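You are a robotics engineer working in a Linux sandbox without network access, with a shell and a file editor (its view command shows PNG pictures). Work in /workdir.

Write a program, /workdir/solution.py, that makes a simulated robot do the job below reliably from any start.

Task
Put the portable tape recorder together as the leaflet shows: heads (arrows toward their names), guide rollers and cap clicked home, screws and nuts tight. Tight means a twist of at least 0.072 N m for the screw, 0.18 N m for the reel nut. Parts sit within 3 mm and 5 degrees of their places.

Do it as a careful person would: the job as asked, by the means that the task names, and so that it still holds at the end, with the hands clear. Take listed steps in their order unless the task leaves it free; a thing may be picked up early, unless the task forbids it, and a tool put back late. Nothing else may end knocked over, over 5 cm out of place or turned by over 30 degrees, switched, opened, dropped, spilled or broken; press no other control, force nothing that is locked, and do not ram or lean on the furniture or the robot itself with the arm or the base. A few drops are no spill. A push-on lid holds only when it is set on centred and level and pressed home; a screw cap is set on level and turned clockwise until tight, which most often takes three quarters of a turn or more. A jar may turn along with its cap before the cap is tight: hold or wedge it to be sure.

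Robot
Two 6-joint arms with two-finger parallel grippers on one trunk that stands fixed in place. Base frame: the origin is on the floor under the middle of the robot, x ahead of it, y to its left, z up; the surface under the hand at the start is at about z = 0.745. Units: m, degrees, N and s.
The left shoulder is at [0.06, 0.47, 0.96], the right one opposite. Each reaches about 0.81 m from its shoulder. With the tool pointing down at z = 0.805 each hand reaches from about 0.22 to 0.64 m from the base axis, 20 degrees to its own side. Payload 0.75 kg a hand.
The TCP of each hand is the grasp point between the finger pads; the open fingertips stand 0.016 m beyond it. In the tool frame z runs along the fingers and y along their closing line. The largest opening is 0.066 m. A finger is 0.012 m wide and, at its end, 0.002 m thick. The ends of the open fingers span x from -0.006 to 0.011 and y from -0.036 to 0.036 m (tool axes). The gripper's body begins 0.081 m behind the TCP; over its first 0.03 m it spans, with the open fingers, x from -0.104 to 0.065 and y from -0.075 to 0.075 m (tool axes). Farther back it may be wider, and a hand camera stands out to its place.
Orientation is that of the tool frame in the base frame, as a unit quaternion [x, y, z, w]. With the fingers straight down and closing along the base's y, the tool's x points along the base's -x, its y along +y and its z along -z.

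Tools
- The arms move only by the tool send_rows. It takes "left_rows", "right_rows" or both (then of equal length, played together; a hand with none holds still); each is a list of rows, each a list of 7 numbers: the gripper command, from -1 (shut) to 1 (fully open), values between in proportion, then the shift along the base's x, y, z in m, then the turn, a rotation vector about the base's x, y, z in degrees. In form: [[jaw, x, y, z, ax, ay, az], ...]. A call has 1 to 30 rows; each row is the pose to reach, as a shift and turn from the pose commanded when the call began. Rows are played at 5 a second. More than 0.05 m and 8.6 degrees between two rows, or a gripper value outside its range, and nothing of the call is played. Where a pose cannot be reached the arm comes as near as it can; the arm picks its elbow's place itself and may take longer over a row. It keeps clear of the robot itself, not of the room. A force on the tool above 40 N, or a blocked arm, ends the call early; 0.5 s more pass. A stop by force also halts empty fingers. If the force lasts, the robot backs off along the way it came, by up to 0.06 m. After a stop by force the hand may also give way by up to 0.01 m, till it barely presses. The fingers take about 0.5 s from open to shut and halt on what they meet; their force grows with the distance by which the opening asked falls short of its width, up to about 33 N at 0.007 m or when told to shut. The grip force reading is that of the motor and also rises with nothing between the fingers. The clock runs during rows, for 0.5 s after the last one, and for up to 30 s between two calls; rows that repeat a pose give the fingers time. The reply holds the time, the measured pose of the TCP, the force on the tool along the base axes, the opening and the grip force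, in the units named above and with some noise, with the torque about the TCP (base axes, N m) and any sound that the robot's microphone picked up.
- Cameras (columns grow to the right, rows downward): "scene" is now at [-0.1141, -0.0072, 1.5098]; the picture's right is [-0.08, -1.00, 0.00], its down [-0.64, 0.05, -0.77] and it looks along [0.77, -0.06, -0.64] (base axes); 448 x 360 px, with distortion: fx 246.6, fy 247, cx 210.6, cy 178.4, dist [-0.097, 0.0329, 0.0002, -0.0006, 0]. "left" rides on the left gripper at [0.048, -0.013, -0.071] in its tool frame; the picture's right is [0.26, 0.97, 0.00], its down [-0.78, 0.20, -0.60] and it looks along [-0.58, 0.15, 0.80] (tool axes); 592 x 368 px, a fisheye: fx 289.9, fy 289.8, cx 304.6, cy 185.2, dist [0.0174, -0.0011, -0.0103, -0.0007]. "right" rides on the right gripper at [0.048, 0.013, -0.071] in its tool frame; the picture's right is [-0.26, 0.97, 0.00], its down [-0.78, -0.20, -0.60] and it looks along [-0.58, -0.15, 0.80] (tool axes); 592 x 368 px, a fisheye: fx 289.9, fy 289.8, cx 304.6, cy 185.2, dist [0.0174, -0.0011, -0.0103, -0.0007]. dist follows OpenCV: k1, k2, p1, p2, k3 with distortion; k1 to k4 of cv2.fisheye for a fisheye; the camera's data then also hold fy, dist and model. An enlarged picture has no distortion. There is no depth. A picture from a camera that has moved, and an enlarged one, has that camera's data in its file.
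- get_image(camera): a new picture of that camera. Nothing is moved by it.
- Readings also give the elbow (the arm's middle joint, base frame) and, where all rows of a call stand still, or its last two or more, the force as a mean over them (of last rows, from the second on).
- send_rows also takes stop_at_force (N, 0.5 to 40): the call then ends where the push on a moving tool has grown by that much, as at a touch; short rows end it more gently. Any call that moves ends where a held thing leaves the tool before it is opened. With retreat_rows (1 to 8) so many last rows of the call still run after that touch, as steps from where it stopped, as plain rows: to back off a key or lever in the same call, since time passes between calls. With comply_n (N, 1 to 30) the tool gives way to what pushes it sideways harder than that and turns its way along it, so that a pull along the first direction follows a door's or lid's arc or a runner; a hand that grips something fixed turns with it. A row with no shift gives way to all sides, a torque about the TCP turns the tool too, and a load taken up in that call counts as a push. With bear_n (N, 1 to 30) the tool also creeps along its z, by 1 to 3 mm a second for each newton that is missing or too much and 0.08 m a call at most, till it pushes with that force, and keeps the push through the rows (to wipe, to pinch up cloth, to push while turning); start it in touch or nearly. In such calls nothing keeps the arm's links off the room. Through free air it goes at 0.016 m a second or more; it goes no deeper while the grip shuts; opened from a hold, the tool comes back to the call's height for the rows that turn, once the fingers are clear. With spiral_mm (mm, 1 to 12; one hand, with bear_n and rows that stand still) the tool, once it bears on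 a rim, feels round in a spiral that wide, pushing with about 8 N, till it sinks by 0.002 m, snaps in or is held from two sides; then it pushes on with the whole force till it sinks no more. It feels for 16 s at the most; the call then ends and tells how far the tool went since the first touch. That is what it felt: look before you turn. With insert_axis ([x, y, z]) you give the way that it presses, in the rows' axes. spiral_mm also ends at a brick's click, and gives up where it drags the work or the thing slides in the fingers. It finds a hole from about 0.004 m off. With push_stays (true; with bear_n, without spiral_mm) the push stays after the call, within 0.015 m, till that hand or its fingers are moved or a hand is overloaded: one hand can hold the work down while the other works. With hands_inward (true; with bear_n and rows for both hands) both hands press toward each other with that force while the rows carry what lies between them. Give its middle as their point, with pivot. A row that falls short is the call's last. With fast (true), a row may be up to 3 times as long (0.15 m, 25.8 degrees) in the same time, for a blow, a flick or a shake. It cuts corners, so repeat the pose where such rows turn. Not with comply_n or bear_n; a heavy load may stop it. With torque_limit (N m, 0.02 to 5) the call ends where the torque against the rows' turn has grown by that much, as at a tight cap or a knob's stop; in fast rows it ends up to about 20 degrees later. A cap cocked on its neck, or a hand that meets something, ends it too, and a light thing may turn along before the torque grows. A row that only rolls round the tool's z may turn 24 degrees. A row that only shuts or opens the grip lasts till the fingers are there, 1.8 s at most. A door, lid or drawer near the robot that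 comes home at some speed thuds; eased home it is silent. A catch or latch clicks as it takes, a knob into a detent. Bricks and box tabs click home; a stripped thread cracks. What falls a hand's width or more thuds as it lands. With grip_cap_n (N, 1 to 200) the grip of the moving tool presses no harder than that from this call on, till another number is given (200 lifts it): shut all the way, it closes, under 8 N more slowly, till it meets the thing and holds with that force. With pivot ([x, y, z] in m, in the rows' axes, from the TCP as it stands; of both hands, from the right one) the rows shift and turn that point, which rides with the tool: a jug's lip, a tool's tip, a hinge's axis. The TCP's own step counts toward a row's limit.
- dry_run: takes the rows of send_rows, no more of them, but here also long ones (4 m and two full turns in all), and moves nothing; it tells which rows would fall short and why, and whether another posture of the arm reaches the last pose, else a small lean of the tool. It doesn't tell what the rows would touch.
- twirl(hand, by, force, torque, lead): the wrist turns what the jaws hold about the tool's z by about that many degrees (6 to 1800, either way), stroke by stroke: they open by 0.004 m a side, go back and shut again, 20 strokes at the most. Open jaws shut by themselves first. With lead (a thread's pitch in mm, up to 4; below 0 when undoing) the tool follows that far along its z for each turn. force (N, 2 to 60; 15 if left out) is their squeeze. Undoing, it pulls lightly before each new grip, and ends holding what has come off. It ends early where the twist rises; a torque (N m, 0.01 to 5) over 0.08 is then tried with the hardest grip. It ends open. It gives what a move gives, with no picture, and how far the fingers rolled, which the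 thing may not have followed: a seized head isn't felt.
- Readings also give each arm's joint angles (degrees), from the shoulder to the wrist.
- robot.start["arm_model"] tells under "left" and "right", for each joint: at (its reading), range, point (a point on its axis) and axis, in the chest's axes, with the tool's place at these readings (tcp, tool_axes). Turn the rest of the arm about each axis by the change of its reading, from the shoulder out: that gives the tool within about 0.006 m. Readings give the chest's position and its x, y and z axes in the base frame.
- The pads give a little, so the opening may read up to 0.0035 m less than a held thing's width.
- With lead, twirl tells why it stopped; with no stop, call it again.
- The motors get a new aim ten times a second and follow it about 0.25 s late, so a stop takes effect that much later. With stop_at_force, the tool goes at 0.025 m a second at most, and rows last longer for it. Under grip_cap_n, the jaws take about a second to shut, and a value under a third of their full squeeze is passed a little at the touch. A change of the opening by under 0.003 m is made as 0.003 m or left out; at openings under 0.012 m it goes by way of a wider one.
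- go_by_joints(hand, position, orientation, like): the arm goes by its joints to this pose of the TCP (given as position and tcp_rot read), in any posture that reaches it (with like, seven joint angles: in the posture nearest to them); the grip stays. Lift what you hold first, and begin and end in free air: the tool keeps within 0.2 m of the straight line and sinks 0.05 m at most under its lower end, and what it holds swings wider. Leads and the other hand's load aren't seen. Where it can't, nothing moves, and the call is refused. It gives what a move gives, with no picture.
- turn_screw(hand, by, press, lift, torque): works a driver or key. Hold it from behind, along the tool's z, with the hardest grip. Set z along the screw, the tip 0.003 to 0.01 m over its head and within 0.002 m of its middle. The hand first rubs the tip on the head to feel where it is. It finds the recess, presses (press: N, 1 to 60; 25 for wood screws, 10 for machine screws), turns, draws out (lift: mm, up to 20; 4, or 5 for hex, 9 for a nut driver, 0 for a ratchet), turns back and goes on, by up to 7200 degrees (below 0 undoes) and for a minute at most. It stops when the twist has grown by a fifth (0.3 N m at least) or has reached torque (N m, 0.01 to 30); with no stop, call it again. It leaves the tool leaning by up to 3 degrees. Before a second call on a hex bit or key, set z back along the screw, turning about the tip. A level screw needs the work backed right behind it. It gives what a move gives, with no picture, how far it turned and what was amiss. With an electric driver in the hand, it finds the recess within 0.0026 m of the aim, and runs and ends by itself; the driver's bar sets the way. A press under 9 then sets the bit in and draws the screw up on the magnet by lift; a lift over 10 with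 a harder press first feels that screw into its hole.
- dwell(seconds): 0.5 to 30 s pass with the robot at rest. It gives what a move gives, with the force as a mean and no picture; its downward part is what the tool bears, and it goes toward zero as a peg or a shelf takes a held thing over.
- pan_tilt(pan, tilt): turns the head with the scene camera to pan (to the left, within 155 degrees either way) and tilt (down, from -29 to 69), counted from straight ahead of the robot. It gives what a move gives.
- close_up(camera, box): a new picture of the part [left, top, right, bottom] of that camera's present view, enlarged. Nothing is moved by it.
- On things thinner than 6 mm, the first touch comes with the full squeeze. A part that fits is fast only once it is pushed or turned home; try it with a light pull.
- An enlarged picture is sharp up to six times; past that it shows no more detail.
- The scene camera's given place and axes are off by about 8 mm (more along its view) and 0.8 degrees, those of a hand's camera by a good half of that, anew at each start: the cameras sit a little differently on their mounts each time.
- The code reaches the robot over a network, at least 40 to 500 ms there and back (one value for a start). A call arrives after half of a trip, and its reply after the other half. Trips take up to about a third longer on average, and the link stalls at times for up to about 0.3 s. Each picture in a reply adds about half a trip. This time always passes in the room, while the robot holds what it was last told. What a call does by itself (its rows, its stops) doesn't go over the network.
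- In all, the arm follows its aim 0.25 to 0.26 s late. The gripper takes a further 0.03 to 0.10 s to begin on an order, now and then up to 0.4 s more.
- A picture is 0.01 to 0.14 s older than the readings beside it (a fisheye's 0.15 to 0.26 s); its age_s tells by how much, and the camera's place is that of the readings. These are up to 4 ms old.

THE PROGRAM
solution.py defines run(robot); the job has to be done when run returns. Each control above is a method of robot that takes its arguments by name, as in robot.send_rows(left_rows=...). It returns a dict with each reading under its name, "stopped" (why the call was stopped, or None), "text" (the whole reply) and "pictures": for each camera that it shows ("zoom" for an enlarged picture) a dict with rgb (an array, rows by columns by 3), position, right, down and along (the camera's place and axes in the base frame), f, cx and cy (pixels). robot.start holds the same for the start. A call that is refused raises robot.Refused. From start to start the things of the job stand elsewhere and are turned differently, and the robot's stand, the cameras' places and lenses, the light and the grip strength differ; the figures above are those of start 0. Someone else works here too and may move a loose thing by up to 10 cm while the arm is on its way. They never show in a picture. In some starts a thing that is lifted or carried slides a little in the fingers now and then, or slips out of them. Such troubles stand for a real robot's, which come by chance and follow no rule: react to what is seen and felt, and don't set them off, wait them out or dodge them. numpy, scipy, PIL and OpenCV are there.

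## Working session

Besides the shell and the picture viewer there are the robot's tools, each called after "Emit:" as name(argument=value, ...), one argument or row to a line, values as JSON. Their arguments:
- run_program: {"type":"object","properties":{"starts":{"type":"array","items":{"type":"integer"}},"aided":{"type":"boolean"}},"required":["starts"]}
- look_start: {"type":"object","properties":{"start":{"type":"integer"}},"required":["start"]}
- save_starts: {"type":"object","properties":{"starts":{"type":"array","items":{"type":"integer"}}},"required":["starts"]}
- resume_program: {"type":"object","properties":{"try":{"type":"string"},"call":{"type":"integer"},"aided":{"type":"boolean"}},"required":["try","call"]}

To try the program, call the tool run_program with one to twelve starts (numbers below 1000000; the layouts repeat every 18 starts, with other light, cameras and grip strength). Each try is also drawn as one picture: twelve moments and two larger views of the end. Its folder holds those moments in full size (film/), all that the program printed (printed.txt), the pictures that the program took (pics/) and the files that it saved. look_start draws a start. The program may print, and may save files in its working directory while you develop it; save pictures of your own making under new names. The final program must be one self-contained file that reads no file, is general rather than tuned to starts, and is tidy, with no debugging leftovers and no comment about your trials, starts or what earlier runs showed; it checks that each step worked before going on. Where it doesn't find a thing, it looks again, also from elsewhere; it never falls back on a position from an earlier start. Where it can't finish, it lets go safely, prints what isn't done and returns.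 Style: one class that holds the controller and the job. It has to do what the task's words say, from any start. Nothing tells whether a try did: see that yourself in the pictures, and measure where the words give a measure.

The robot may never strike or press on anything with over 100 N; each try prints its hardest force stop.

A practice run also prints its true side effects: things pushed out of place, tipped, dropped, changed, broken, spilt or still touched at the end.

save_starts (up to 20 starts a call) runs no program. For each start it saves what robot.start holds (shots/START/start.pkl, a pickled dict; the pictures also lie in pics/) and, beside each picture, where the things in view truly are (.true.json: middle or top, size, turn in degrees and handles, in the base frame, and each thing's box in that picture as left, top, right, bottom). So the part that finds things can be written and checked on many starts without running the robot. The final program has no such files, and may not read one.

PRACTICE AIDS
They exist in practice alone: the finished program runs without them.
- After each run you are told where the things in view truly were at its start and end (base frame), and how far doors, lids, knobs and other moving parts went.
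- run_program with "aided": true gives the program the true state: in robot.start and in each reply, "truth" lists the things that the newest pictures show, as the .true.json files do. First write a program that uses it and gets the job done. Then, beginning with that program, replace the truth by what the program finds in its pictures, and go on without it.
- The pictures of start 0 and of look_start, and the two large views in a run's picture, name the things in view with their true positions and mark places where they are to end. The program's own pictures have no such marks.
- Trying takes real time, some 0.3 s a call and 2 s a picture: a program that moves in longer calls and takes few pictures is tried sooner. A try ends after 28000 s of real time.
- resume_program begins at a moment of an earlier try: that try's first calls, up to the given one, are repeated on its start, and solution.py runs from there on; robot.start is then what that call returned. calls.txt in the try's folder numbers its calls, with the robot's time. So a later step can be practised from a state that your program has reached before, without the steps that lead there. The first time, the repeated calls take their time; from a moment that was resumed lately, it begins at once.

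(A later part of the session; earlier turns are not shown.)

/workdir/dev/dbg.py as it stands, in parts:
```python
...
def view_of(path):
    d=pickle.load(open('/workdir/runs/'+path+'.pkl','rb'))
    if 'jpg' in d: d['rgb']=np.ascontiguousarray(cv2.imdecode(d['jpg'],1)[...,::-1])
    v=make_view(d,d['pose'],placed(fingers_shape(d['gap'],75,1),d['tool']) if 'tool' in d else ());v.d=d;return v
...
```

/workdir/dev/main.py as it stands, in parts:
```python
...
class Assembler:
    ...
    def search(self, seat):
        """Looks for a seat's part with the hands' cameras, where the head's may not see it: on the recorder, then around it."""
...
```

```bash
cd /workdir; python3 - <<'E'
import glob,re
for n in ('201','202','203','205','209','215'):
    f=f'runs/033_start{n}/log.txt';out=[];print('-----',n)
    for l in open(f):
        if ' ease ' in l:
            v=[float(x) for x in re.findall(r'-?\d+\.?\d*',l.split('ease')[1])]
            out.append('%.1f,%.1f,%.1f/%d'%(v[0],v[1],v[2],v[-1]))
        if 'EASE' in l: print(l.split()[0],l.split()[2],' '.join(out));out=[]
E
```

```text
----- 201
257 False 0.2,1.7,19.1/-2 0.3,1.8,19.3/-2 0.1,0.7,19.4/-3 -1.2,1.2,18.2/-1 0.3,1.6,19.4/-1 0.1,2.1,19.5/-1 -0.9,1.2,17.8/-1 -1.0,0.9,18.0/-2 0.3,2.7,18.7/-1 -0.5,0.6,18.6/-2 -0.5,0.5,18.8/0 0.0,3.2,18.6/-1 -0.2,1.8,18.8/-2 -0.5,1.5,18.4/0 -0.5,1.5,18.4/-2 -0.4,1.6,18.6/-1 -0.1,1.4,19.1/-1 -1.3,0.6,16.8/-1 -1.7,2.1,15.9/-2 -0.8,1.9,15.5/-2 0.4,2.0,15.6/0 0.3,0.7,14.9/-2 0.2,-0.0,15.0/-1 -0.4,1.3,14.0/-2 -0.3,1.6,13.9/-1 -0.3,1.0,14.1/-1 -0.0,2.0,12.6/-2 -0.2,-0.6,11.9/-2 -0.1,-0.8,12.0/-1 -0.0,0.2,11.7/-2
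277 True -0.0,-1.3,15.9/2 0.2,-1.1,14.2/2 -0.0,-1.3,12.3/2 -0.8,-0.4,10.9/1 -1.0,-0.3,10.4/1 -0.1,1.0,11.0/2 -0.0,0.8,10.7/1 -0.4,-0.2,9.5/2 0.1,0.3,7.1/3 -0.3,-0.1,4.5/3
336 True 0.9,1.6,16.3/1 0.3,1.1,16.5/1 -0.1,2.0,15.4/1 0.1,2.5,15.2/2 0.5,1.5,14.4/0 0.5,-0.6,14.3/1 0.8,1.0,14.3/1 0.8,1.6,14.3/2 0.7,1.7,14.2/2 -0.5,1.9,16.0/1 -0.1,0.6,15.4/1 0.3,0.3,13.5/2 0.2,0.4,13.5/1 0.3,0.3,13.4/0 0.3,0.7,13.2/2 0.0,0.5,12.1/1 0.2,-0.6,10.3/1 0.4,-0.7,8.0/2 0.4,0.5,6.2/1
----- 202
588 False 0.9,1.0,18.0/0 1.1,1.0,18.2/1 0.9,1.0,18.0/2 0.2,2.4,16.6/1 0.8,1.9,17.0/1 1.0,-0.1,16.5/1 0.4,1.0,16.2/0 0.5,2.6,15.2/1 0.9,2.0,15.5/0 1.0,-0.1,15.1/0 0.4,1.0,14.6/1 0.7,1.2,14.9/1 0.8,1.2,14.9/1 1.1,1.4,14.5/2 1.0,1.8,14.5/2 1.0,1.8,14.5/2 1.1,1.6,14.4/4 0.8,2.0,14.5/2 0.6,2.5,14.4/2 0.9,1.7,14.4/2 1.1,-0.5,15.0/2
607 False 0.4,1.2,17.0/2 0.2,1.1,15.9/2 0.1,0.9,14.2/2 0.1,0.8,14.3/3 0.3,-0.0,14.1/2 0.3,0.3,13.9/2 -0.0,0.3,13.9/2 -0.7,0.5,13.8/2
633 False 1.5,1.3,17.9/2 1.2,2.7,17.1/2 1.6,2.3,17.0/5 1.4,2.3,17.0/3 2.9,0.0,17.1/5 1.8,1.9,17.2/3 1.5,2.1,17.2/2 1.5,2.2,17.2/2 1.3,2.3,17.1/2 1.3,2.4,17.1/3
670 False -0.2,4.0,17.2/1 -0.2,1.3,16.9/2 -0.2,0.7,16.7/0 -0.0,3.5,17.6/1 -0.0,2.5,17.2/2 0.0,0.8,17.1/1 -0.7,2.5,16.6/0 0.3,1.6,17.1/0 0.0,1.8,16.6/1 -0.5,3.7,15.7/2 -0.8,1.9,14.0/1 -0.4,2.6,13.9/1 0.3,0.9,14.7/1 -0.0,2.7,14.0/2 -0.1,2.6,14.0/1 -0.1,2.6,14.0/3 -0.1,2.3,14.0/3 -0.2,2.1,14.0/3
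714 False 0.3,1.0,19.5/-2 0.4,2.6,19.7/-1 -1.1,3.2,18.4/-3 -0.3,1.8,19.5/-2 -0.2,3.6,20.0/-1 -1.6,3.6,18.5/-1 -0.6,1.8,19.5/-2 -0.3,1.4,19.4/-2 0.6,2.6,20.2/-2 -1.1,4.5,18.9/-3 -0.8,1.3,19.2/-3 0.0,2.4,20.6/-1 -1.0,3.0,18.8/-2 0.1,2.0,19.3/-2 -1.9,4.0,18.1/-3 -0.3,1.2,18.7/-1 -0.4,2.7,19.0/-2 -0.4,2.7,19.1/-2 -0.5,2.8,19.1/-2 -0.5,3.0,19.1/-1
760 False -0.5,1.6,17.0/-2 -0.6,1.8,16.9/-2 -0.5,1.9,17.0/-2 0.3,2.6,17.1/-1 0.3,2.7,17.1/-2 0.4,2.6,15.9/-2 -0.0,3.3,15.1/-1 0.1,3.0,15.2/-1 -0.5,2.9,14.5/-2 0.7,1.3,15.4/-1 0.1,1.5,14.6/-2 -0.1,3.7,14.8/-2 0.1,2.3,14.7/-2 0.4,1.6,14.9/-2 0.2,2.8,13.7/0 0.6,2.2,13.5/1 0.5,0.4,13.6/0 0.1,0.2,13.5/0 0.2,-1.1,13.6/-2 1.0,-1.1,14.0/-1 -0.6,1.6,13.5/-1 -0.7,1.6,13.6/-2 -0.5,-1.0,13.8/-1 0.8,-0.6,15.2/-1 0.2,4.3,15.7/-1 -0.7,2.2,15.7/-1 -0.7,2.1,15.8/-1 -0.7,1.7,16.0/0
----- 203
223 True 1.0,0.2,17.9/1 1.0,0.2,17.9/0 0.5,0.1,17.3/1 -0.3,-0.1,16.7/1 0.1,-0.1,15.8/1 0.3,0.2,15.8/1 0.5,0.1,14.6/1 0.3,-0.4,12.5/2 -0.3,-1.0,11.7/2 0.0,0.3,11.2/2 0.3,0.3,11.3/1 0.4,0.3,11.3/2 0.8,-0.5,9.0/1 1.0,1.2,8.0/1 0.3,0.7,6.9/2 0.2,-0.1,6.0/2
332 False 0.4,0.1,18.2/-3 1.0,0.6,16.6/-2 0.6,1.0,17.1/-2 -0.4,0.3,17.0/-2 -0.3,-0.2,16.6/-1 1.3,0.6,17.1/-1 1.3,0.6,17.1/-2 -0.5,-0.0,17.1/-2 -0.4,0.8,17.7/-1 -0.4,0.6,17.5/-2 0.7,0.4,16.7/-2 0.8,0.2,16.6/-2 0.7,0.2,16.7/-1 0.4,0.1,13.7/-2 0.4,0.1,13.7/-2 0.6,0.2,13.8/0 0.9,0.2,13.6/-1 -0.3,-0.3,13.9/-2
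358 False -1.0,-0.3,18.2/-2 0.7,-0.9,17.1/-2 0.8,-0.5,17.6/-1 -0.9,-0.9,15.7/-2 -0.8,-0.5,16.2/-2 0.6,-0.2,16.2/-2 0.9,0.0,16.5/-2 -0.5,-0.4,16.5/-2 -0.2,-0.0,17.0/-1 -0.1,-0.0,17.1/0
398 False -0.3,-0.4,17.9/-2 1.0,0.3,18.7/-2 1.0,0.3,18.9/-2 1.0,0.5,19.3/-2 0.4,0.0,17.8/-2 -0.9,-0.5,17.4/-2 1.8,0.3,17.9/-1 1.1,0.1,17.8/-2 1.0,0.7,18.5/-1 -0.1,-0.9,16.8/-1 1.7,-0.4,17.4/-2 1.0,-0.0,17.4/-1 1.7,0.3,17.5/-2 -0.2,0.1,17.0/-2 0.8,0.0,16.3/-2 0.8,-0.2,15.9/-1 1.3,0.1,15.9/-2 1.2,0.1,15.9/-2 0.1,-0.3,14.6/-2 -0.1,-0.4,14.1/0 0.6,0.2,15.0/-1 0.6,0.2,14.2/-1 0.7,0.2,14.2/-1 1.2,-0.2,13.8/1 1.1,-0.2,13.8/-1 1.0,0.2,13.8/0 0.2,0.3,13.8/1 0.4,0.3,13.7/2
431 False 0.6,1.1,18.7/-2 -0.0,1.1,18.0/-3 0.7,1.3,17.5/-2 0.4,1.0,17.5/-2 0.3,1.0,17.7/-2 0.3,0.9,17.8/-2 0.8,2.4,19.8/-2 -0.7,2.0,19.4/-2 1.2,0.7,17.8/-1 1.5,0.4,17.1/-2 1.3,1.1,17.2/-2 -0.7,1.7,17.5/-1 -1.1,1.5,17.2/-2 1.3,2.1,17.4/-2 1.0,2.5,17.9/-2 -1.0,1.9,17.6/-2 0.0,1.3,16.9/-2 1.4,1.9,17.4/-1 0.5,1.2,17.0/-2 1.4,2.0,18.0/-1 0.3,1.5,16.4/-2 -0.1,1.6,16.3/-2 0.2,1.6,16.3/-1 0.2,1.6,16.3/-1 1.9,2.8,16.2/-2
461 True 0.7,1.6,18.2/1 -1.5,1.0,16.4/0 0.1,1.2,15.7/2 -1.9,1.3,15.8/2 0.5,1.6,16.1/2 0.8,1.7,16.1/2 -0.6,1.3,15.7/0 -1.0,1.3,15.2/1 -0.5,1.5,15.4/2 0.1,1.9,15.5/2 -0.1,1.7,14.6/2 -0.3,1.4,13.5/2 -1.1,1.3,13.7/2 -1.1,1.2,13.7/2 -1.3,0.8,13.7/3 -1.0,-1.4,12.6/2 -0.5,-0.9,12.3/2 -0.9,-1.0,10.9/1 0.1,-0.4,11.1/1 -1.0,-1.1,10.8/1 0.5,-0.6,11.0/2 0.2,-0.3,10.5/2 0.0,-0.3,10.1/2 -0.2,-1.1,7.3/1 0.0,-0.9,5.3/3
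----- 205
235 False 0.2,0.0,18.7/-1 0.4,-0.4,17.4/-2 0.5,-0.7,17.2/-2 -0.7,-0.2,17.2/-2 0.9,0.1,16.5/-3 1.4,0.2,16.7/-1 0.2,-0.1,16.4/-2 0.3,-0.5,15.8/-2 -0.6,-0.1,15.1/-2 2.1,0.6,15.8/-2 0.5,0.1,15.4/-2 0.1,0.0,15.5/-2 -0.4,0.2,15.4/-2 0.4,-0.5,12.7/-2 0.1,-0.2,13.4/-2 0.2,-0.0,13.6/0 -0.6,0.1,13.5/1 -0.5,-0.0,13.4/-1
265 False -0.3,0.8,18.8/-2 -0.1,0.9,18.7/-2 0.0,0.8,18.5/-2 -0.8,0.5,17.9/-2 -0.5,-0.3,16.3/-2 -0.4,0.1,16.8/-2 0.2,0.2,15.8/-1 0.1,0.3,16.0/-1 -1.1,0.9,15.8/-2 0.5,0.4,13.6/-2 1.1,0.2,13.4/-2 -0.2,0.5,14.0/-1 -0.3,0.6,13.7/-2 -0.2,0.7,13.7/-1 0.5,-1.3,10.5/-2 1.2,-0.2,11.6/1 0.0,0.3,11.8/0 -0.1,0.5,11.6/2
297 True 0.5,1.2,20.3/1 1.4,0.5,18.6/1 -1.4,0.2,17.6/0 0.4,0.1,17.6/0 0.6,0.3,17.7/1 0.8,0.6,16.7/1 0.7,0.6,16.6/2 -0.8,0.3,15.9/2 1.7,0.2,16.1/1 0.5,0.3,15.7/2 0.3,0.3,14.9/2 0.3,0.3,13.2/2 0.0,0.2,13.2/3 0.1,0.2,13.0/2 0.2,0.2,13.0/3 1.8,-1.0,11.1/1 0.4,-0.8,11.1/2 1.1,-0.6,10.5/1 0.2,-0.5,9.5/1 0.3,-0.3,9.7/2 0.5,-0.1,8.7/3 0.3,-0.2,6.6/3 0.6,-0.2,5.8/3
348 False 0.1,0.0,16.0/1 0.5,0.4,16.5/2 -0.6,-0.8,13.8/2 -0.9,-0.4,11.2/2 -0.8,-0.4,11.0/1 -0.2,-0.1,11.1/3 0.3,-0.0,10.9/3 0.4,0.2,10.8/3 0.5,0.4,10.7/3
377 True 0.1,-0.4,16.4/1 0.2,-0.3,16.4/2 0.3,-0.4,16.4/3 0.9,-0.4,16.6/1 -0.5,0.3,16.0/3 0.1,-0.3,15.4/1 0.2,0.2,15.1/2 -0.3,-0.3,13.7/2 -0.6,-0.3,11.4/2 -0.2,-0.5,9.7/2 -0.1,-0.4,8.7/4 -0.2,-0.2,6.4/3
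----- 209
278 False -0.2,0.8,16.8/1 -0.2,1.1,16.8/1 0.1,1.3,16.5/0 -0.6,-0.6,16.6/0
313 False -0.5,0.5,18.3/-1 -0.5,0.8,18.4/-1 -0.8,0.5,17.1/-2 -0.9,0.4,17.0/0 -1.0,1.0,15.5/-2 -0.5,-0.4,14.1/-2 -0.5,-0.4,14.1/-2 -0.1,0.3,13.8/-1 -1.1,0.1,12.2/-1 -0.9,0.1,12.6/-2 -0.7,0.0,12.8/-2 -0.5,0.3,13.3/-2 -0.3,0.3,13.4/-1 -0.2,0.4,13.5/-2
348 False -0.1,-0.0,17.5/-2 0.3,0.9,17.8/-3 0.7,0.3,18.4/-2 1.2,0.6,17.8/-2 0.3,-1.2,17.6/-2 0.7,-0.4,17.6/-2 0.8,-0.2,17.7/-1 0.8,0.1,17.7/-1 0.5,0.3,17.4/0 0.7,1.2,14.5/-1 -0.1,-0.6,14.6/-2 0.0,-0.6,14.8/-1 0.7,0.3,14.8/-1 0.8,0.4,15.0/0 1.0,0.6,14.9/-1
380 True 0.3,0.4,16.9/1 0.2,0.5,16.2/0 0.3,1.4,15.9/2 0.5,1.9,14.5/2 0.1,0.9,14.6/0 -0.1,0.6,14.6/0 0.1,1.6,14.6/2 0.2,1.8,14.2/2 -0.2,0.2,13.6/1 -0.5,0.8,11.8/2 -0.4,1.1,11.8/1 -0.4,1.2,10.8/1 -0.4,1.3,10.7/1 -0.0,1.0,10.5/1 -0.3,1.3,7.2/2 -0.5,1.1,6.2/3
451 False -0.8,1.1,14.8/2 -0.2,0.9,14.5/1 0.5,0.4,13.8/3 0.1,0.2,12.9/1 0.7,0.2,12.7/2 0.4,-0.4,11.4/2 -0.1,-0.8,10.4/1 -0.6,-0.1,9.0/3 -0.5,0.1,8.9/4 0.3,0.5,8.9/5
483 False -1.0,0.8,17.7/-2 1.2,0.1,17.9/-3 -1.8,0.4,17.5/-1 -1.4,-0.1,17.2/-2 0.4,-0.4,17.1/-3 -1.1,0.4,17.6/-3 -1.3,0.5,18.0/-1 0.6,1.3,18.1/-3 -2.2,0.7,16.8/-4 -1.3,0.5,16.7/-2 -0.6,0.9,17.5/-1 -0.5,0.7,17.8/-2 -0.3,0.9,18.1/0
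521 False -0.9,0.7,16.0/-2 -0.9,0.7,16.1/-2 -0.1,0.6,16.3/-1 1.4,0.6,16.6/0 -0.6,0.7,16.1/-1 1.0,0.3,16.2/-1 -0.3,0.1,15.5/-2 -0.0,0.5,15.6/-1 -0.0,0.6,15.6/-1 1.1,0.4,15.8/-1 -0.0,0.9,15.5/-1
562 True 1.1,-0.6,16.1/1 1.0,1.2,16.3/0 -0.1,1.9,15.8/1 -1.1,1.4,14.8/1 -0.9,1.1,14.1/1 -0.2,1.0,13.3/1 -0.1,1.4,13.1/2 -0.1,1.5,12.9/1 -1.0,0.8,12.2/1 -1.1,0.7,12.0/1 0.1,1.2,11.9/3 0.1,1.2,11.6/3 0.3,1.1,10.7/2 0.0,1.2,10.2/0 -0.2,0.4,8.2/1 -0.1,0.8,7.6/4 0.1,1.0,7.6/4 0.1,1.1,7.4/7
----- 215
325 False 1.3,3.0,19.8/1 1.4,2.2,19.0/0 0.7,2.0,19.1/0 -0.4,1.8,19.5/0 -0.7,1.8,19.5/0 2.3,2.9,19.0/1 1.1,2.5,19.2/1 -0.9,1.3,18.5/-1 -0.5,1.6,18.9/0 1.4,2.4,18.8/2 -0.1,2.2,18.6/1 -0.1,2.2,18.5/1 -0.1,2.2,18.4/1
340 False 0.2,2.3,18.3/1 0.2,2.3,18.1/1 0.1,2.3,17.9/1 0.2,2.3,17.9/2
372 True 1.1,2.3,18.1/1 1.6,2.5,18.0/1 0.7,1.7,17.3/0 1.3,2.3,16.6/1 1.3,2.3,16.7/1 -0.5,1.5,15.1/1 1.3,3.1,15.3/2 1.2,2.3,14.4/2 1.2,2.3,14.3/0 1.0,2.2,14.2/1 -0.4,2.3,13.8/3 0.2,2.3,13.8/2 -0.4,1.8,13.8/2 -0.5,1.6,13.8/2 0.2,1.7,13.8/2 1.5,0.8,14.0/0 2.2,1.7,14.2/1 0.3,1.0,13.5/2 1.5,0.1,13.6/1 1.7,0.1,13.6/1 0.5,-0.3,13.7/1 0.1,-0.9,11.4/1 0.7,-0.7,11.3/1 1.0,0.3,11.8/2 1.0,0.3,11.7/2 1.1,-0.5,8.9/1 1.2,-0.6,8.6/2 0.4,-0.5,6.4/2
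464 False -0.5,-3.1,18.1/2 -1.1,-3.0,17.4/2 -1.3,-2.7,17.5/1 -0.0,-2.3,17.7/1 0.0,-2.7,17.3/2 -0.0,-2.7,17.2/3 -0.2,-2.5,17.2/5 -0.2,-2.5,17.2/6
478 False -0.4,-2.7,17.2/4 -0.3,-2.7,17.2/3 -0.4,-2.8,17.2/4
501 False 0.6,-2.8,17.6/1 0.6,-3.2,17.3/4 0.2,-3.0,17.3/5 -0.2,-2.6,17.3/4 -0.3,-2.6,17.4/4 -0.3,-2.6,17.4/3 -0.2,-2.6,17.3/5 0.2,-2.9,17.3/4
524 False -2.1,-1.7,17.3/0 0.0,-2.5,17.2/1 -0.0,-2.5,17.3/2 -0.0,-2.4,17.3/2 -1.3,-1.3,17.1/3 -1.3,-1.1,17.2/3 -0.2,-1.6,17.2/2
538 False -0.5,-1.8,17.2/1 -1.2,-2.4,17.3/1 -1.4,-2.2,17.4/2 -1.4,-1.6,17.2/2 -1.1,-1.6,17.1/2
556 False 0.2,-3.0,17.0/-1 0.2,-3.3,17.0/-1 0.0,-3.5,17.2/0 -0.7,-3.4,16.9/0
673 False -1.0,1.8,17.7/-1 -0.7,1.9,18.1/2 -0.4,1.9,18.1/0 0.6,3.0,19.6/1 0.4,2.3,18.6/0 0.5,2.4,18.7/2 -1.3,2.5,18.9/1 -0.8,2.4,18.9/1 -0.7,2.8,18.1/1 -0.1,2.7,16.1/1 0.2,2.8,15.6/2 0.5,3.3,16.3/2 0.6,3.5,16.5/1 -1.6,2.7,15.3/1 0.6,2.4,14.8/2 -0.3,2.8,15.0/1 0.2,2.9,14.8/3 -1.2,2.2,14.8/2 0.7,1.8,14.6/1 -0.1,2.6,14.8/2
700 False -0.1,1.1,16.8/0 -1.6,0.9,16.1/0 -0.4,1.6,17.8/1 -0.6,0.8,16.9/1 1.3,0.5,16.7/1 0.7,0.8,17.1/1 -0.8,2.0,16.4/0 1.0,1.4,15.7/0 -1.8,1.8,15.4/1 -1.8,1.8,14.4/0 0.2,2.5,14.6/3 0.2,2.5,14.6/2 0.1,2.5,14.6/2 -0.1,2.5,14.6/2 -0.1,2.5,14.6/2 -0.8,2.7,14.4/3 -0.9,2.6,14.3/4
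727 False 0.3,0.9,18.0/0 -0.1,0.9,15.9/1 0.0,1.1,16.0/1 -0.2,1.3,15.2/2 0.1,1.5,14.3/1 0.2,1.8,14.2/2 0.1,1.9,14.2/1 0.1,1.9,14.2/2 -0.0,1.9,14.2/2 -0.2,1.9,14.2/4 -0.0,1.8,14.3/2 0.6,1.5,14.8/2
```

```bash
cd /workdir; grep -v '##' runs/033_start215/log.txt | grep -v ' ease ' | awk '$1>=440 && $1<=560' | cut -c1-170 | head -64
```

```text
   449 look right -> v036
   449   held 0.70 grip at [ 3.4  0.1 13.4] slid [-0.26  0.07  0.39] [-0.1 -0.8 -0. ] gap 7.8
   449   rec True 0.79 159 [-0.2  0.6  0.7  0.4  0.3 -0. ]
   449   MEASURE head cover True 0.58 [-0.1 -0.3  0.2] yaw -2.02 tilt 0.05 truth [(np.float64(0.5), 2.0, 1)]
   452   settle 2 calls, miss [0.5 0.4 0.8] of 1 Fz 0.5
   452 look right -> v037
   452   held 0.75 grip at [ 3.5  0.1 13.4] slid [ 0.08 -0.02 -0.  ] [-0.1  0.3 -0.1] gap 7.8
   452   rec True 0.75 152 [-0.2  0.  -0.1  0.1  0.1  0.1]
   452   MEASURE head cover True 0.69 [-0.4 -0.4  0.1] yaw -2.94 tilt 0.08 truth [(np.float64(0.5), 2.0, 1)]
   458   settle 6 calls, miss [0.2 0.4 1.1] of 0.5 Fz 1.0
   464   EASE False 17.2 rest 5 clear 15
   467 look right -> v038
   467   held 0.75 grip at [ 3.4  0.  13.5] slid [-0.1  -0.04  0.05] [-0.1 -0.  -0.1] gap 7.8
   467   rec True 0.73 167 [ 0.1 -0.   0.1  0.1 -0.   0. ]
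   467   MEASURE head cover True 0.77 [-0.  -0.2  0. ] yaw -2.4 tilt 0.03 truth [(np.float64(0.5), 2.0, 1)]
   470   settle 2 calls, miss [-0.3  0.5 -0.9] of 1 Fz 1.5
   471 look right -> v039
   471   held 0.75 grip at [ 3.5  0.  13.5] slid [ 0.06 -0.01 -0.01] [0.  0.1 0. ] gap 7.8
   471   rec True 0.76 152 [-0.   0.1 -0.2 -0.   0.1 -0. ]
   471   MEASURE head cover True 0.75 [-0.  -0.3 -0.1] yaw -3.13 tilt 0.04 truth [(np.float64(0.5), 2.0, 1)]
   475   settle 5 calls, miss [ 0.1  0.3 -0.7] of 0.5 Fz 1.7
   478   EASE False 17.2 rest 5 clear 15
   481 look right -> v040
   481   held 0.75 grip at [ 3.4 -0.  13.5] slid [-0.05 -0.02 -0.  ] [ 0.1 -0.  -0. ] gap 7.8
   481   rec True 0.76 164 [ 0.   0.1  0.2  0.1 -0.1  0.1]
   481   MEASURE head cover True 0.94 [-0.  -0.3 -0.2] yaw -2.73 tilt 0.03 truth [(np.float64(0.5), 2.0, 1)]
   483   settle 2 calls, miss [ 0.3 -0.1 -1.2] of 1 Fz 0.4
   484 look right -> v041
   484   held 0.81 grip at [ 3.5 -0.  13.5] slid [0.05 0.01 0.  ] [0.  0.1 0.1] gap 7.8
   484   rec True 0.79 151 [ 0.  -0.1 -0.2  0.   0.  -0. ]
   484   MEASURE head cover True 0.55 [-0.  -0.2 -0.3] yaw -3.09 tilt 0.03 truth [(np.float64(0.5), 2.0, 1)]
   494   settle 12 calls, miss [ 0.2  2.  -0.6] of 0.5 Fz 1.4
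   501   EASE False 17.26 rest 5 clear 15
   504 look right -> v042
   504   held 0.80 grip at [ 3.3 -0.  13.6] slid [-0.18 -0.01  0.16] [-0.  -0.6 -0. ] gap 7.8
   504   rec True 0.77 160 [-0.2  0.1  0.1  0.1 -0.   0.1]
   504   MEASURE head cover True 0.95 [-0.  -0.2 -0.4] yaw -2.73 tilt 0.03 truth [(np.float64(0.5), 2.0, 1)]
   507   settle 3 calls, miss [-0.1 -0.8 -0.8] of 1 Fz 0.6
   508 look right -> v043
   508   held 0.77 grip at [ 3.4 -0.  13.6] slid [ 0.08 -0.01 -0.  ] [0.  0.2 0. ] gap 7.8
   508   rec True 0.78 155 [ 0.2  0.  -0.2 -0.   0.  -0. ]
   508   MEASURE head cover True 0.62 [-0.  -0.3 -0.6] yaw -2.94 tilt 0.04 truth [(np.float64(0.5), 2.0, 1)]
   518   settle 12 calls, miss [-0.7 -0.1 -0.6] of 0.5 Fz 0.9
   524   EASE False 17.16 rest 5 clear 15
   527 look right -> v044
   527   held 0.76 grip at [ 3.3  0.  13.8] slid [-0.14  0.03  0.16] [ 0.1 -0.4  0.3] gap 7.8
   527   rec True 0.77 165 [-0.2  0.1  0.1  0.1  0.   0. ]
   527   MEASURE head cover True 0.76 [-0.  -0.2 -0.6] yaw -2.57 tilt 0.03 truth [(np.float64(0.5), 2.0, 1)]
   530   settle 2 calls, miss [-0.1  0.5 -0.5] of 1 Fz 0.5
   530 look right -> v045
   530   held 0.77 grip at [ 3.3  0.  13.8] slid [0.07 0.02 0.02] [-0.   0.2  0. ] gap 7.8
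   530   rec True 0.80 153 [ 0.3  0.2 -0.1 -0.   0.  -0.1]
   530   MEASURE head cover True 0.76 [-0.  -0.3 -0.8] yaw -2.83 tilt 0.03 truth [(np.float64(0.5), 2.0, 1)]
   534   settle 4 calls, miss [ 0.4 -0.3 -0.7] of 0.5 Fz 1.7
   538   EASE False 17.09 rest 5 clear 15
   541 look right -> v046
   541   held 0.72 grip at [ 3.2  0.1 13.9] slid [-0.12  0.01  0.12] [ 0.1 -0.3  0.2] gap 7.8
   541   rec True 0.77 166 [-0.1 -0.1  0.1  0.1 -0.   0.1]
   541   MEASURE head cover True 0.7 [-0.  -0.2 -0.8] yaw -2.25 tilt 0.02 truth [(np.float64(0.5), 2.0, 1)]
   547   settle 6 calls, miss [-0.1 -0.1 -1.2] of 1 Fz -2.8
   548 look right -> v047
   548   held 0.81 grip at [ 3.3  0.  13.9] slid [ 0.09 -0.01 -0.01] [0.  0.2 0. ] gap 7.8
   548   rec True 0.77 156 [-0.   0.1 -0.1  0.   0.  -0. ]
   548   MEASURE head cover True 0.67 [-0.  -0.4 -1. ] yaw -3.06 tilt 0.05 truth [(np.float64(0.5), 2.0, 1)]
```

```bash
cd /workdir/dev; cat dbg.py | head -50; grep -n "COVER" src/b_shapes.py; python3 - <<'E'
from harness import *
v=view_of('033_start215/v041');d=v.d
rec=[x for x in d['truth'] if 'tape' in x['name']][0];cov=[x for x in d['truth'] if 'cover' in x['name']][0];print(rec,cov,[x for x in d['truth'] if 'screw' in x['name']])
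a=cv2.imread('/workdir/runs/033_start215/v041_right.jpg');b=(np.sqrt(v.rgb/255)*255).astype(np.uint8)[...,::-1];print(a.shape)
cv2.imwrite('m.png',np.hstack([a,b]))
E
```

```text
import sys,pickle,time,glob,json; sys.path.insert(0,'/workdir/dev')
from main import *
import main
np.set_printoptions(precision=2,suppress=True,linewidth=200)
def sheet(ims,cols,name='/workdir/dev/m.png',size=None):
    if size: ims=[cv2.resize(i,size,interpolation=cv2.INTER_AREA) for i in ims]
    h=max(i.shape[0] for i in ims);w=max(i.shape[1] for i in ims);M=np.zeros((h*((len(ims)+cols-1)//cols),w*cols,3),np.uint8)
    for k,i in enumerate(ims): M[h*(k//cols):,w*(k%cols):][:i.shape[0],:i.shape[1]]=i
    cv2.imwrite(name,M[...,::-1])
def draw(view,shape,pose,im=None,col=(255,0,0),r=12):
    im=(np.sqrt(view.rgb/255)*255).astype(np.uint8) if im is None else im
    p,_=outline(view,shape,pose,4,2000)
    for u in pixels(view,carry(pose,p)): cv2.circle(im,tuple(np.round(u*16).astype(int).tolist()),r,col,-1,cv2.LINE_AA,4)
    return im
def truth_of(s):
    th={}
    for f in glob.glob(f'/workdir/shots/{s%18}/pics/*.true.json'):
        d=json.load(open(f));d=d if isinstance(d,list) else d.get('things',d)
        for t in d: th[(t['name'],tuple(t['centre']))]=t
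    return list(th.values())
def view_of(path):
    d=pickle.load(open('/workdir/runs/'+path+'.pkl','rb'))
    if 'jpg' in d: d['rgb']=np.ascontiguousarray(cv2.imdecode(d['jpg'],1)[...,::-1])
    v=make_view(d,d['pose'],placed(fingers_shape(d['gap'],75,1),d['tool']) if 'tool' in d else ());v.d=d;return v
def mmdeg(s): return (np.array(s)*[1e3,1e3,1e3,57.3,57.3,57.3]).round(1)
259:COVER_TOP = lump(np.vstack([level(oblong(-74, 74, -15.5, 15.5), z) for z in (33, 34)]))
{'name': 'portable tape recorder', 'centre': [0.531, -0.011, 0.798], 'size': [0.3, 0.221, 0.106], 'yaw': -93.0, 'tilt': 0, 'foot_top_z': [0.745, 0.85]} {'name': 'head cover', 'centre': [0.48, 0.01, 0.832], 'size': [0.15, 0.033, 0.034], 'yaw': -91.0, 'tilt': 1, 'foot_top_z': [0.815, 0.85]} [{'name': 'screw', 'centre': [0.473, -0.055, 0.862], 'size': [0.009, 0.009, 0.02], 'yaw': 172.0, 'tilt': 1, 'foot_top_z': [0.852, 0.872]}, {'name': 'screw', 'centre': [0.481, 0.074, 0.848], 'size': [0.009, 0.009, 0.02], 'yaw': 73.0, 'tilt': 0, 'foot_top_z': [0.838, 0.858]}]
(592, 592, 3)
```

View /workdir/dev/m.png

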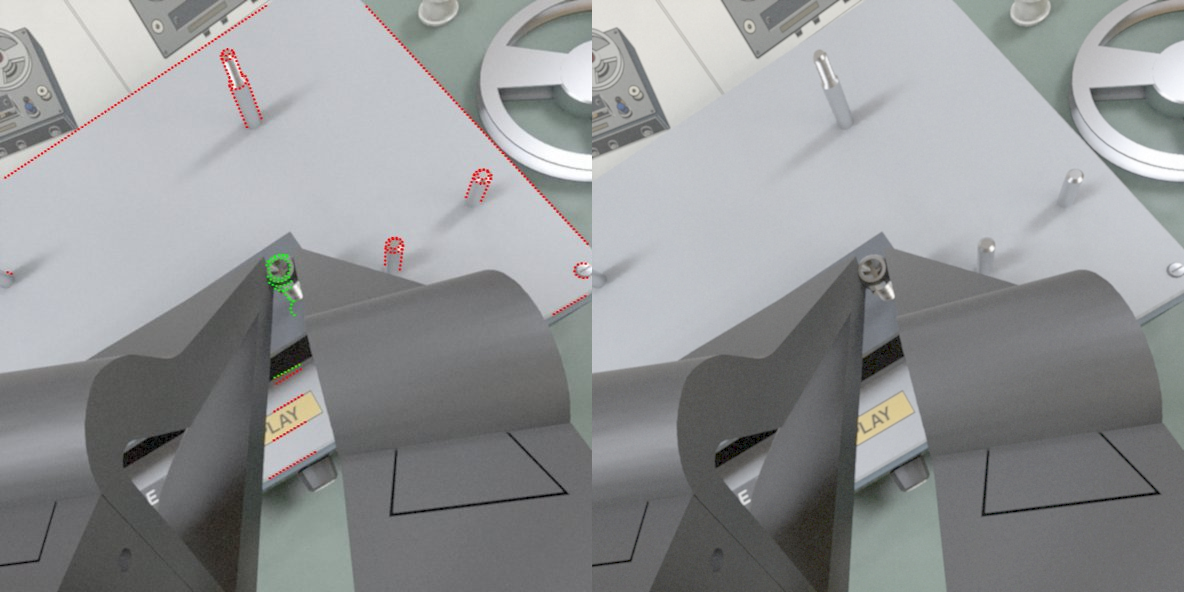

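```bash
cd /workdir; python3 - <<'E'
import glob,re
for f in sorted(glob.glob('runs/033_*/log.txt')):
    out=[]
    for l in open(f):
        if 'MEASURE head cover' in l:
            m=re.search(r'cover (\w+) ([\d.]+) \[(.*?)\] yaw (\S+) tilt \S+ truth (.*)',l);xy=[float(x) for x in m[3].split()]
            t=re.findall(r', (-?[\d.]+), ',m[5])
            out.append('%s(%.1f,%.1f,%.1f|%s)'%('' if m[1]=='True' else 'X',xy[0],xy[1],float(m[4]),t[0][:-2] if t else '?'))
        if 'EASE' in l: out.append('E'+l.split()[2][0]+l.split()[3][:2])
        if '=====' in l and 'insert' in l and 'screw' in l: out.append('\n   #'+l.split()[3])
    print(f[14:17],' '.join(out).replace('0.0','0').replace('-0,','0,'))
E
```

```text
201 (0.8,1.5,-0.5|-1) 
   #4 (0.3,1.7,-0.5|-1) (0.1,1.8,-0.6|-1) EF11 (0.6,-0.4,0.9|1) (0.6,-0.1,0.9|1) ET4. 
   #5 (0.4,0.2,0.8|0) (0.3,0.3,0.9|0) ET6.
202 (0.4,-0.3,-0.5|-1) 
   #4 (0.4,0.6,-0.9|-1) (0.5,0.7,-1.0|-1) EF15 (0.5,0.7,-0.6|0) (0.7,0.8,-0.7|0) EF13 (0.1,0.7,-0.8|0) (0.5,0.7,-0.8|0) EF17 (0.4,0.7,-0.8|0) (0.2,0.8,-0.9|0) EF13 (-0.1,1.4,-1.3|-1) (0.3,1.6,-1.6|-1) EF19 (-0.1,1.9,-1.7|-2) (0,2.0,-1.8|-2) EF16
203 (-1.3,0.8,-0.1|0) 
   #4 (0.3,0.3,0.1|0) (0.2,0.3,0.1|0) ET6. 
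   #5 (0.6,-0.4,0.7|0) (0.6,-0.4,0.7|0) EF13 (0.1,-0.2,0.5|0) (0.2,-0.6,0.6|0) EF17 (0.2,-0.6,0.7|0) (0.1,-0.9,0.7|0) EF13 (0.8,0.3,0.8|1) (0.7,0.6,0.7|1) EF16 (0.1,0.1,1.3|1) (0.7,1.1,1.1|1) ET5.
204 (-0.6,0.8,0.1|0) 
   #4 (0,0.3,0.1|0) (0.1,0.1,0.1|0) ET6. 
   #5 X(0.1,0.1,0.1|1) (-0.8,-0.3,0.1|1) ET6.
205 (2.1,-0.3,0.1|0) 
   #4 (0.6,-0.4,-0|0) (0.4,-0.1,0.1|0) EF13 (-0.1,0.1,-0.4|0) (-0.2,0.2,-0.4|0) EF11 (-0.6,0,-0.5|0) (-0.4,0.1,-0.5|0) ET5. 
   #5 (-0.5,-1.0,0|0) (-0.3,-0.1,0.1|0) EF10 (-0.5,-0.8,0.5|0) (-0.3,0.2,-0.1|0) ET6.
206 (1.2,1.7,-0|0) 
   #4 (0.3,-0.3,-1.5|0) (0.4,-0.1,-1.1|0) ET6. 
   #5 (0.1,-0.5,0.8|1) (0.1,-0.7,0.9|1) ET6.
208 (-0.7,3.3,0.3|0) 
   #4 (-0.1,2.6,0.4|0) (-0.1,2.5,0.4|0) EF16 (0.1,2.2,0.5|0) (0,2.3,0.4|0) ET4. 
   #5 (0.6,1.3,1.2|1) (-0.3,1.6,1.4|1) EF13 (0.2,0,-0.4|-1) (-0.2,0.2,-0.3|-1) EF17 (0.3,0.2,-0.3|0) (-0.3,0.4,-0|0) ET5.
209 (0.7,1.2,0.1|0) 
   #4 (-0.2,-0.8,0.3|0) (-0.6,0.1,-0.2|0) EF16 (-0.2,0.3,0.7|1) (-0.5,0.3,0.7|1) EF13 (-0.5,0.2,0.5|1) (-0.5,0.3,0.6|1) EF14 (-0.1,0.2,0.5|1) (0.4,0.4,0.7|1) ET6. 
   #5 (0.3,0.9,0.3|0) (0.4,1.2,0.4|0) EF8. (0.5,1.0,0.1|0) (-0.7,0.7,-0.1|0) EF18 (-0.7,1.1,0.1|0) (-1.1,1.1,-0|0) EF15 (-0.4,1.3,-0|0) (-0.7,1.2,-0.2|0) ET7.
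211 (0.6,1.7,-0.4|0) 
   #4 (0.5,0.6,0.2|0) (0.7,0.7,0.1|0) ET4. 
   #5 (0,-0.2,0.6|1) (0.3,0.2,0.7|1) EF17 (-0.1,0.1,0.1|0) (-0.1,-0.1,0|0) ET5.
212 (1.1,1.7,-0.1|0) 
   #4 (-0.3,-0.2,-1.5|0) (-0.3,-0.1,-1.3|0) EF14 (-0.5,0,-1.4|0) (-0.3,0.2,-0.9|0) ET6. 
   #5 (0.4,1.1,0.3|0) (0.9,1.1,0.3|0) ET5.
213 (1.2,3.1,0.4|1) 
   #4 (-0.2,2.8,0.4|1) (0.5,2.5,0.8|1) ET5. 
   #5 (-0.7,-0.1,1.4|2) (-0.9,-0.6,1.4|2) EF13 (-0.9,-1.0,0.8|1) (-1.0,-1.1,0.8|1) ET5.
215 (-0.8,3.6,1.0|1) 
   #4 
   #4 (0,-0.2,0.8|1) (0.2,1.4,-1.0|1) EF18 (0,-0.3,0.4|1) (0.2,1.2,-1.2|1) EF17 (0,0,0.5|1) (0.1,1.3,-1.3|1) ET6. 
   #5 (-0.1,-0.3,-2.0|2) (-0.4,-0.4,-2.9|2) EF17 (0,-0.2,-2.4|2) (0,-0.3,-3.1|2) EF17 (0,-0.3,-2.7|2) (0,-0.2,-3.1|2) EF17 (0,-0.2,-2.7|2) (0,-0.3,-2.9|2) EF17 (0,-0.2,-2.6|2) (0,-0.3,-2.8|2) EF17 (0,-0.2,-2.2|2) (0,-0.4,-3.1|2) EF16 
   #5 (-0.4,2.0,1.8|2) (-0.7,1.6,2.0|2) EF14 (-0.9,1.0,1.5|2) (-0.9,1.2,1.4|2) EF14 (-0.9,0.5,0.7|1) (-1.1,0.5,0.7|1) EF14 (-0.7,0.4,0.6|1) (-0.9,0.2,0.5|1)
```

```bash
cd /workdir; for n in 215 213 208 203; do echo "--- $n"; grep -v '##' runs/033_start$n/log.txt | tac | awk '/head cover 3 finish/{p=1} p&&n<17{print;n++}' | tac | grep -vE "look|state|=====" | cut -c1-130; done; sed -n 245,262p dev/src/b_shapes.py; grep -n "head cover" dev/src/b_shapes.py
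```

```text
--- 215
   147   rec True 0.84 155 [ 1.3  0.6  0.3 -0.2 -0.2 -0.1]
   149   settle 2 calls, miss [-0.2  0.3  0.6] of 1 Fz 1.3
   150   held 0.91 grip at [ 2.3 -0.2 10.5] slid [-0.13 -0.02  0.14] [-0.2 -0.3  0.3] gap 32.6
   150   rec True 0.88 150 [ 0.3  0.1  0.4 -0.1  0.1 -0. ]
   156   settle 7 calls, miss [ 0.1  0.2 -0.9] of 0.5 Fz -2.7
   158     creep True 3 0.1 0.2 2.6 | [ 0.  -0.4 30.7] 0.1 F [ 8. -5. -1.]
   162     creep False 4 -0.4 -0.0 2.5 | [ 0.6 -0.2 28. ] 0.9 F [ 8. -7. -1.]
   163     slide 3 push 0 [ 0.3 -4.  14.8] 0.7 F [-5.  5.  1.]
   164     slide 3 push 0 [ 1.6 -0.9  8.5] 0.4 F [-0.  0.  3.]
   165     slide 3 push 0 [0.9 1.1 1.2] 0.1 F [-5.  5.  5.]
   166     slide 3 push 0 [1.  3.2 0.8] 0.7 F [3. 1. 9.]
   169   grip 42 -> 42.6 0.0
   171   rec True 0.89 219 [ 0.  -0.1  0.3  0.1  0.3 -0. ]
   171   MEASURE head cover True 0.94 [-0.8  3.6  0.5] yaw 1.03 tilt 0.41 truth [(np.float64(0.5), 1.0, 1)]
--- 213
   169     slide 3 push 0 [ 1.2  0.5 17.4] 0.2 F [-1.  2.  0.]
   170     slide 3 push 0 [ 1.7  0.9 14. ] 0.2 F [1. 1. 1.]
   172     slide 3 push 0 [ 1.  -1.   8.5] 0.2 F [-2.  2.  1.]
   173     slide 3 push 0 [0.1 0.9 4.7] 0.3 F [0. 0. 1.]
   174     slide 3 push 0 [1.4 1.1 2. ] 0.4 F [1. 0. 2.]
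   175     slide 3 push 0 [1.2 1.7 1.3] 0.5 F [ 3. -0.  8.]
   176     slide 3 push 6 [1.1 1.5 1.2] 0.5 F [ 1. -1.  8.]
   177     slide 3 push 0 [1.1 1.9 1.1] 0.5 F [ 0. -1.  7.]
   179     slide 3 push 10 [1.1 1.9 1.1] 0.5 F [ 4. -3. 13.]
   180     slide 3 push 0 [0.7 1.6 1.3] 0.4 F [-0. -0.  6.]
   181     slide 3 push 15 [0.8 1.9 1.1] 0.6 F [ 4. -3. 18.]
   182     slide 3 push 0 [0.8 2.9 1.3] 0.6 F [-1.  1.  7.]
   184   grip 42 -> 42.6 0.0
   186   rec True 0.77 187 [ 0.3 -1.4  0.3 -0.1 -0.2 -0.5]
   186   MEASURE head cover True 0.92 [1.2 3.1 1.6] yaw 0.44 tilt 0.56 truth [(np.float64(0.5), 1.0, 1)]
--- 208
   440   rec True 0.85 141 [ 0.3 -0.1 -0.4  0.2  0.1 -0. ]
   452   settle 14 calls, miss [ 0.5 -0.3 -0.9] of 0.5 Fz -3.1
   455     creep False 4 0.5 -0.3 2.6 | [ 0.   0.6 31.9] 0.4 F [ 6. -4. -2.]
   456     creep True 1 0.5 -0.0 3.7 | [-0.2  0.2 29.2] 0.4 F [ 7. -5. -1.]
   457     slide 3 push 0 [-0.2 -0.2 26.6] 0.0 F [-8.  5. -1.]
   458     slide 3 push 0 [ 0.3  1.7 26.8] 0.3 F [-2.  1.  1.]
   459     slide 3 push 6 [-1.4 -0.7 22.1] 0.4 F [ 1. -1.  0.]
   461     slide 3 push 0 [ 0.4  2.5 21.6] 0.5 F [-1.  0.  1.]
   462     slide 3 push 10 [-2.8 -2.1 10.4] 0.9 F [ 1. -2.  1.]
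   463     slide 3 push 0 [ 0.4  2.4 10. ] 0.5 F [ 2. -2.  1.]
   464     slide 3 push 15 [-2.  -0.1  1.2] 0.5 F [-2.  0.  8.]
   465     slide 3 push 0 [-0.6  4.1  1. ] 0.5 F [ 2. -0.  3.]
   467   grip 42 -> 42.6 0.0
   469   rec True 0.82 201 [ 0.1  0.2  0.2  0.1  0.1 -0. ]
   469   MEASURE head cover True 0.93 [-0.7  3.3  1.2] yaw 0.32 tilt 0.54 truth [(np.float64(0.5), 0.0, 2)]
--- 203
   149   settle 12 calls, miss [ 0.5 -1.1  0.3] of 0.5 Fz -1.2
   152     creep False 4 0.5 -1.1 3.8 | [-0.3  0.5 31.9] 0.5 F [ 6. -5.  1.]
   156     creep False 4 0.5 0.3 3.7 | [-0.6 -1.2 27. ] 0.3 F [ 1. -0. -3.]
   157     slide 3 push 0 [ 0.6 -0.2 25.8] 0.1 F [-1.  0.  1.]
   158     slide 3 push 6 [-1.9 -4.3 16. ] 1.3 F [-4.  2.  0.]
   160     slide 3 push 0 [ 1.  -0.6 12.4] 0.1 F [ 2. -2.  1.]
   161     slide 3 push 0 [ 0.8 -0.3  9.9] 0.1 F [ 2. -4.  3.]
   162     slide 3 push 0 [ 1.  -0.1  9.5] 0.2 F [ 2. -2.  4.]
   163     slide 3 push 10 [-1.  -0.3  2.2] 0.6 F [ 3. -4.  7.]
   164     slide 3 push 0 [1.1 1.4 1.9] 0.2 F [-2.  1.  2.]
   166     slide 3 push 15 [1.  1.5 1.7] 0.2 F [ 4. -4. 18.]
   167     slide 3 push 0 [0.6 1.2 1.7] 0.5 F [-0. -1.  5.]
   169   grip 42 -> 42.4 0.1
   171   rec True 0.84 183 [ 0.3  0.1  0.1  0.   0.1 -0. ]
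   171   MEASURE head cover True 0.94 [-1.3  0.8  1.7] yaw -0.12 tilt 0.08 truth [(np.float64(0.5), 0.0, 0)]
    "empty reel": kind(reel_shape(), 8.5, 9, 7, period=120, sides=(-30, -50, -10), offset=59.25),
    "reel nut": kind(lathe([(0, 5), (13.1, 5), (13.1, 15)] + bore(3.3, 15)) + core(13.1, 5, 14.8, "red")
                     + core(7, 0, 5, "red"), 26.5, 10.5, 7, perches=(LYING, INVERTED)),
}
CLUTTER = {
    "block": kind(prism(oblong(-100, 100, -18, 18), 0, 10, "gold"), period=180, scale=35),
    "screwdriver": kind(placed(lathe([(3, -115), (3, -10), (12, -10), (16, 50), (15, 85), (0, 90)]) + core(3, -115, -10, "steel")
                               + core(14, -10, 15, "red") + core(16, 15, 75, "dark") + core(15, 75, 90, "red"), turn("y", 90)),
                        period=360, scale=30),
}
THINGS = {**KINDS, **CLUTTER}
RECORDER = kind(recorder_shape(), period=360, scale=120)
DECK_TOP = [each for outline in (np.r_[oblong(-148, 148, -80, 80), oblong(-125, 125, 0, 103)], oblong(-130, -73, -101, -79),
                                 oblong(37, 130, -101, -79)) for each in lump(np.vstack([level(outline, z) for z in (-1, 0)]))]
COVER_TOP = lump(np.vstack([level(oblong(-74, 74, -15.5, 15.5), z) for z in (33, 34)]))
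PIN_PAIRS = [(72, 42, 16), (126, -50, 13)]


237:    "head cover": kind(cover_shape(), 33, 32, period=360, scale=35),
272:    [seat("head cover", -18, -60, 0, 31)],
273:    [seat("screw", x, -60, 19, 34, 5, "screw", 0.8, "head cover") for x in (-82, 46)],
```

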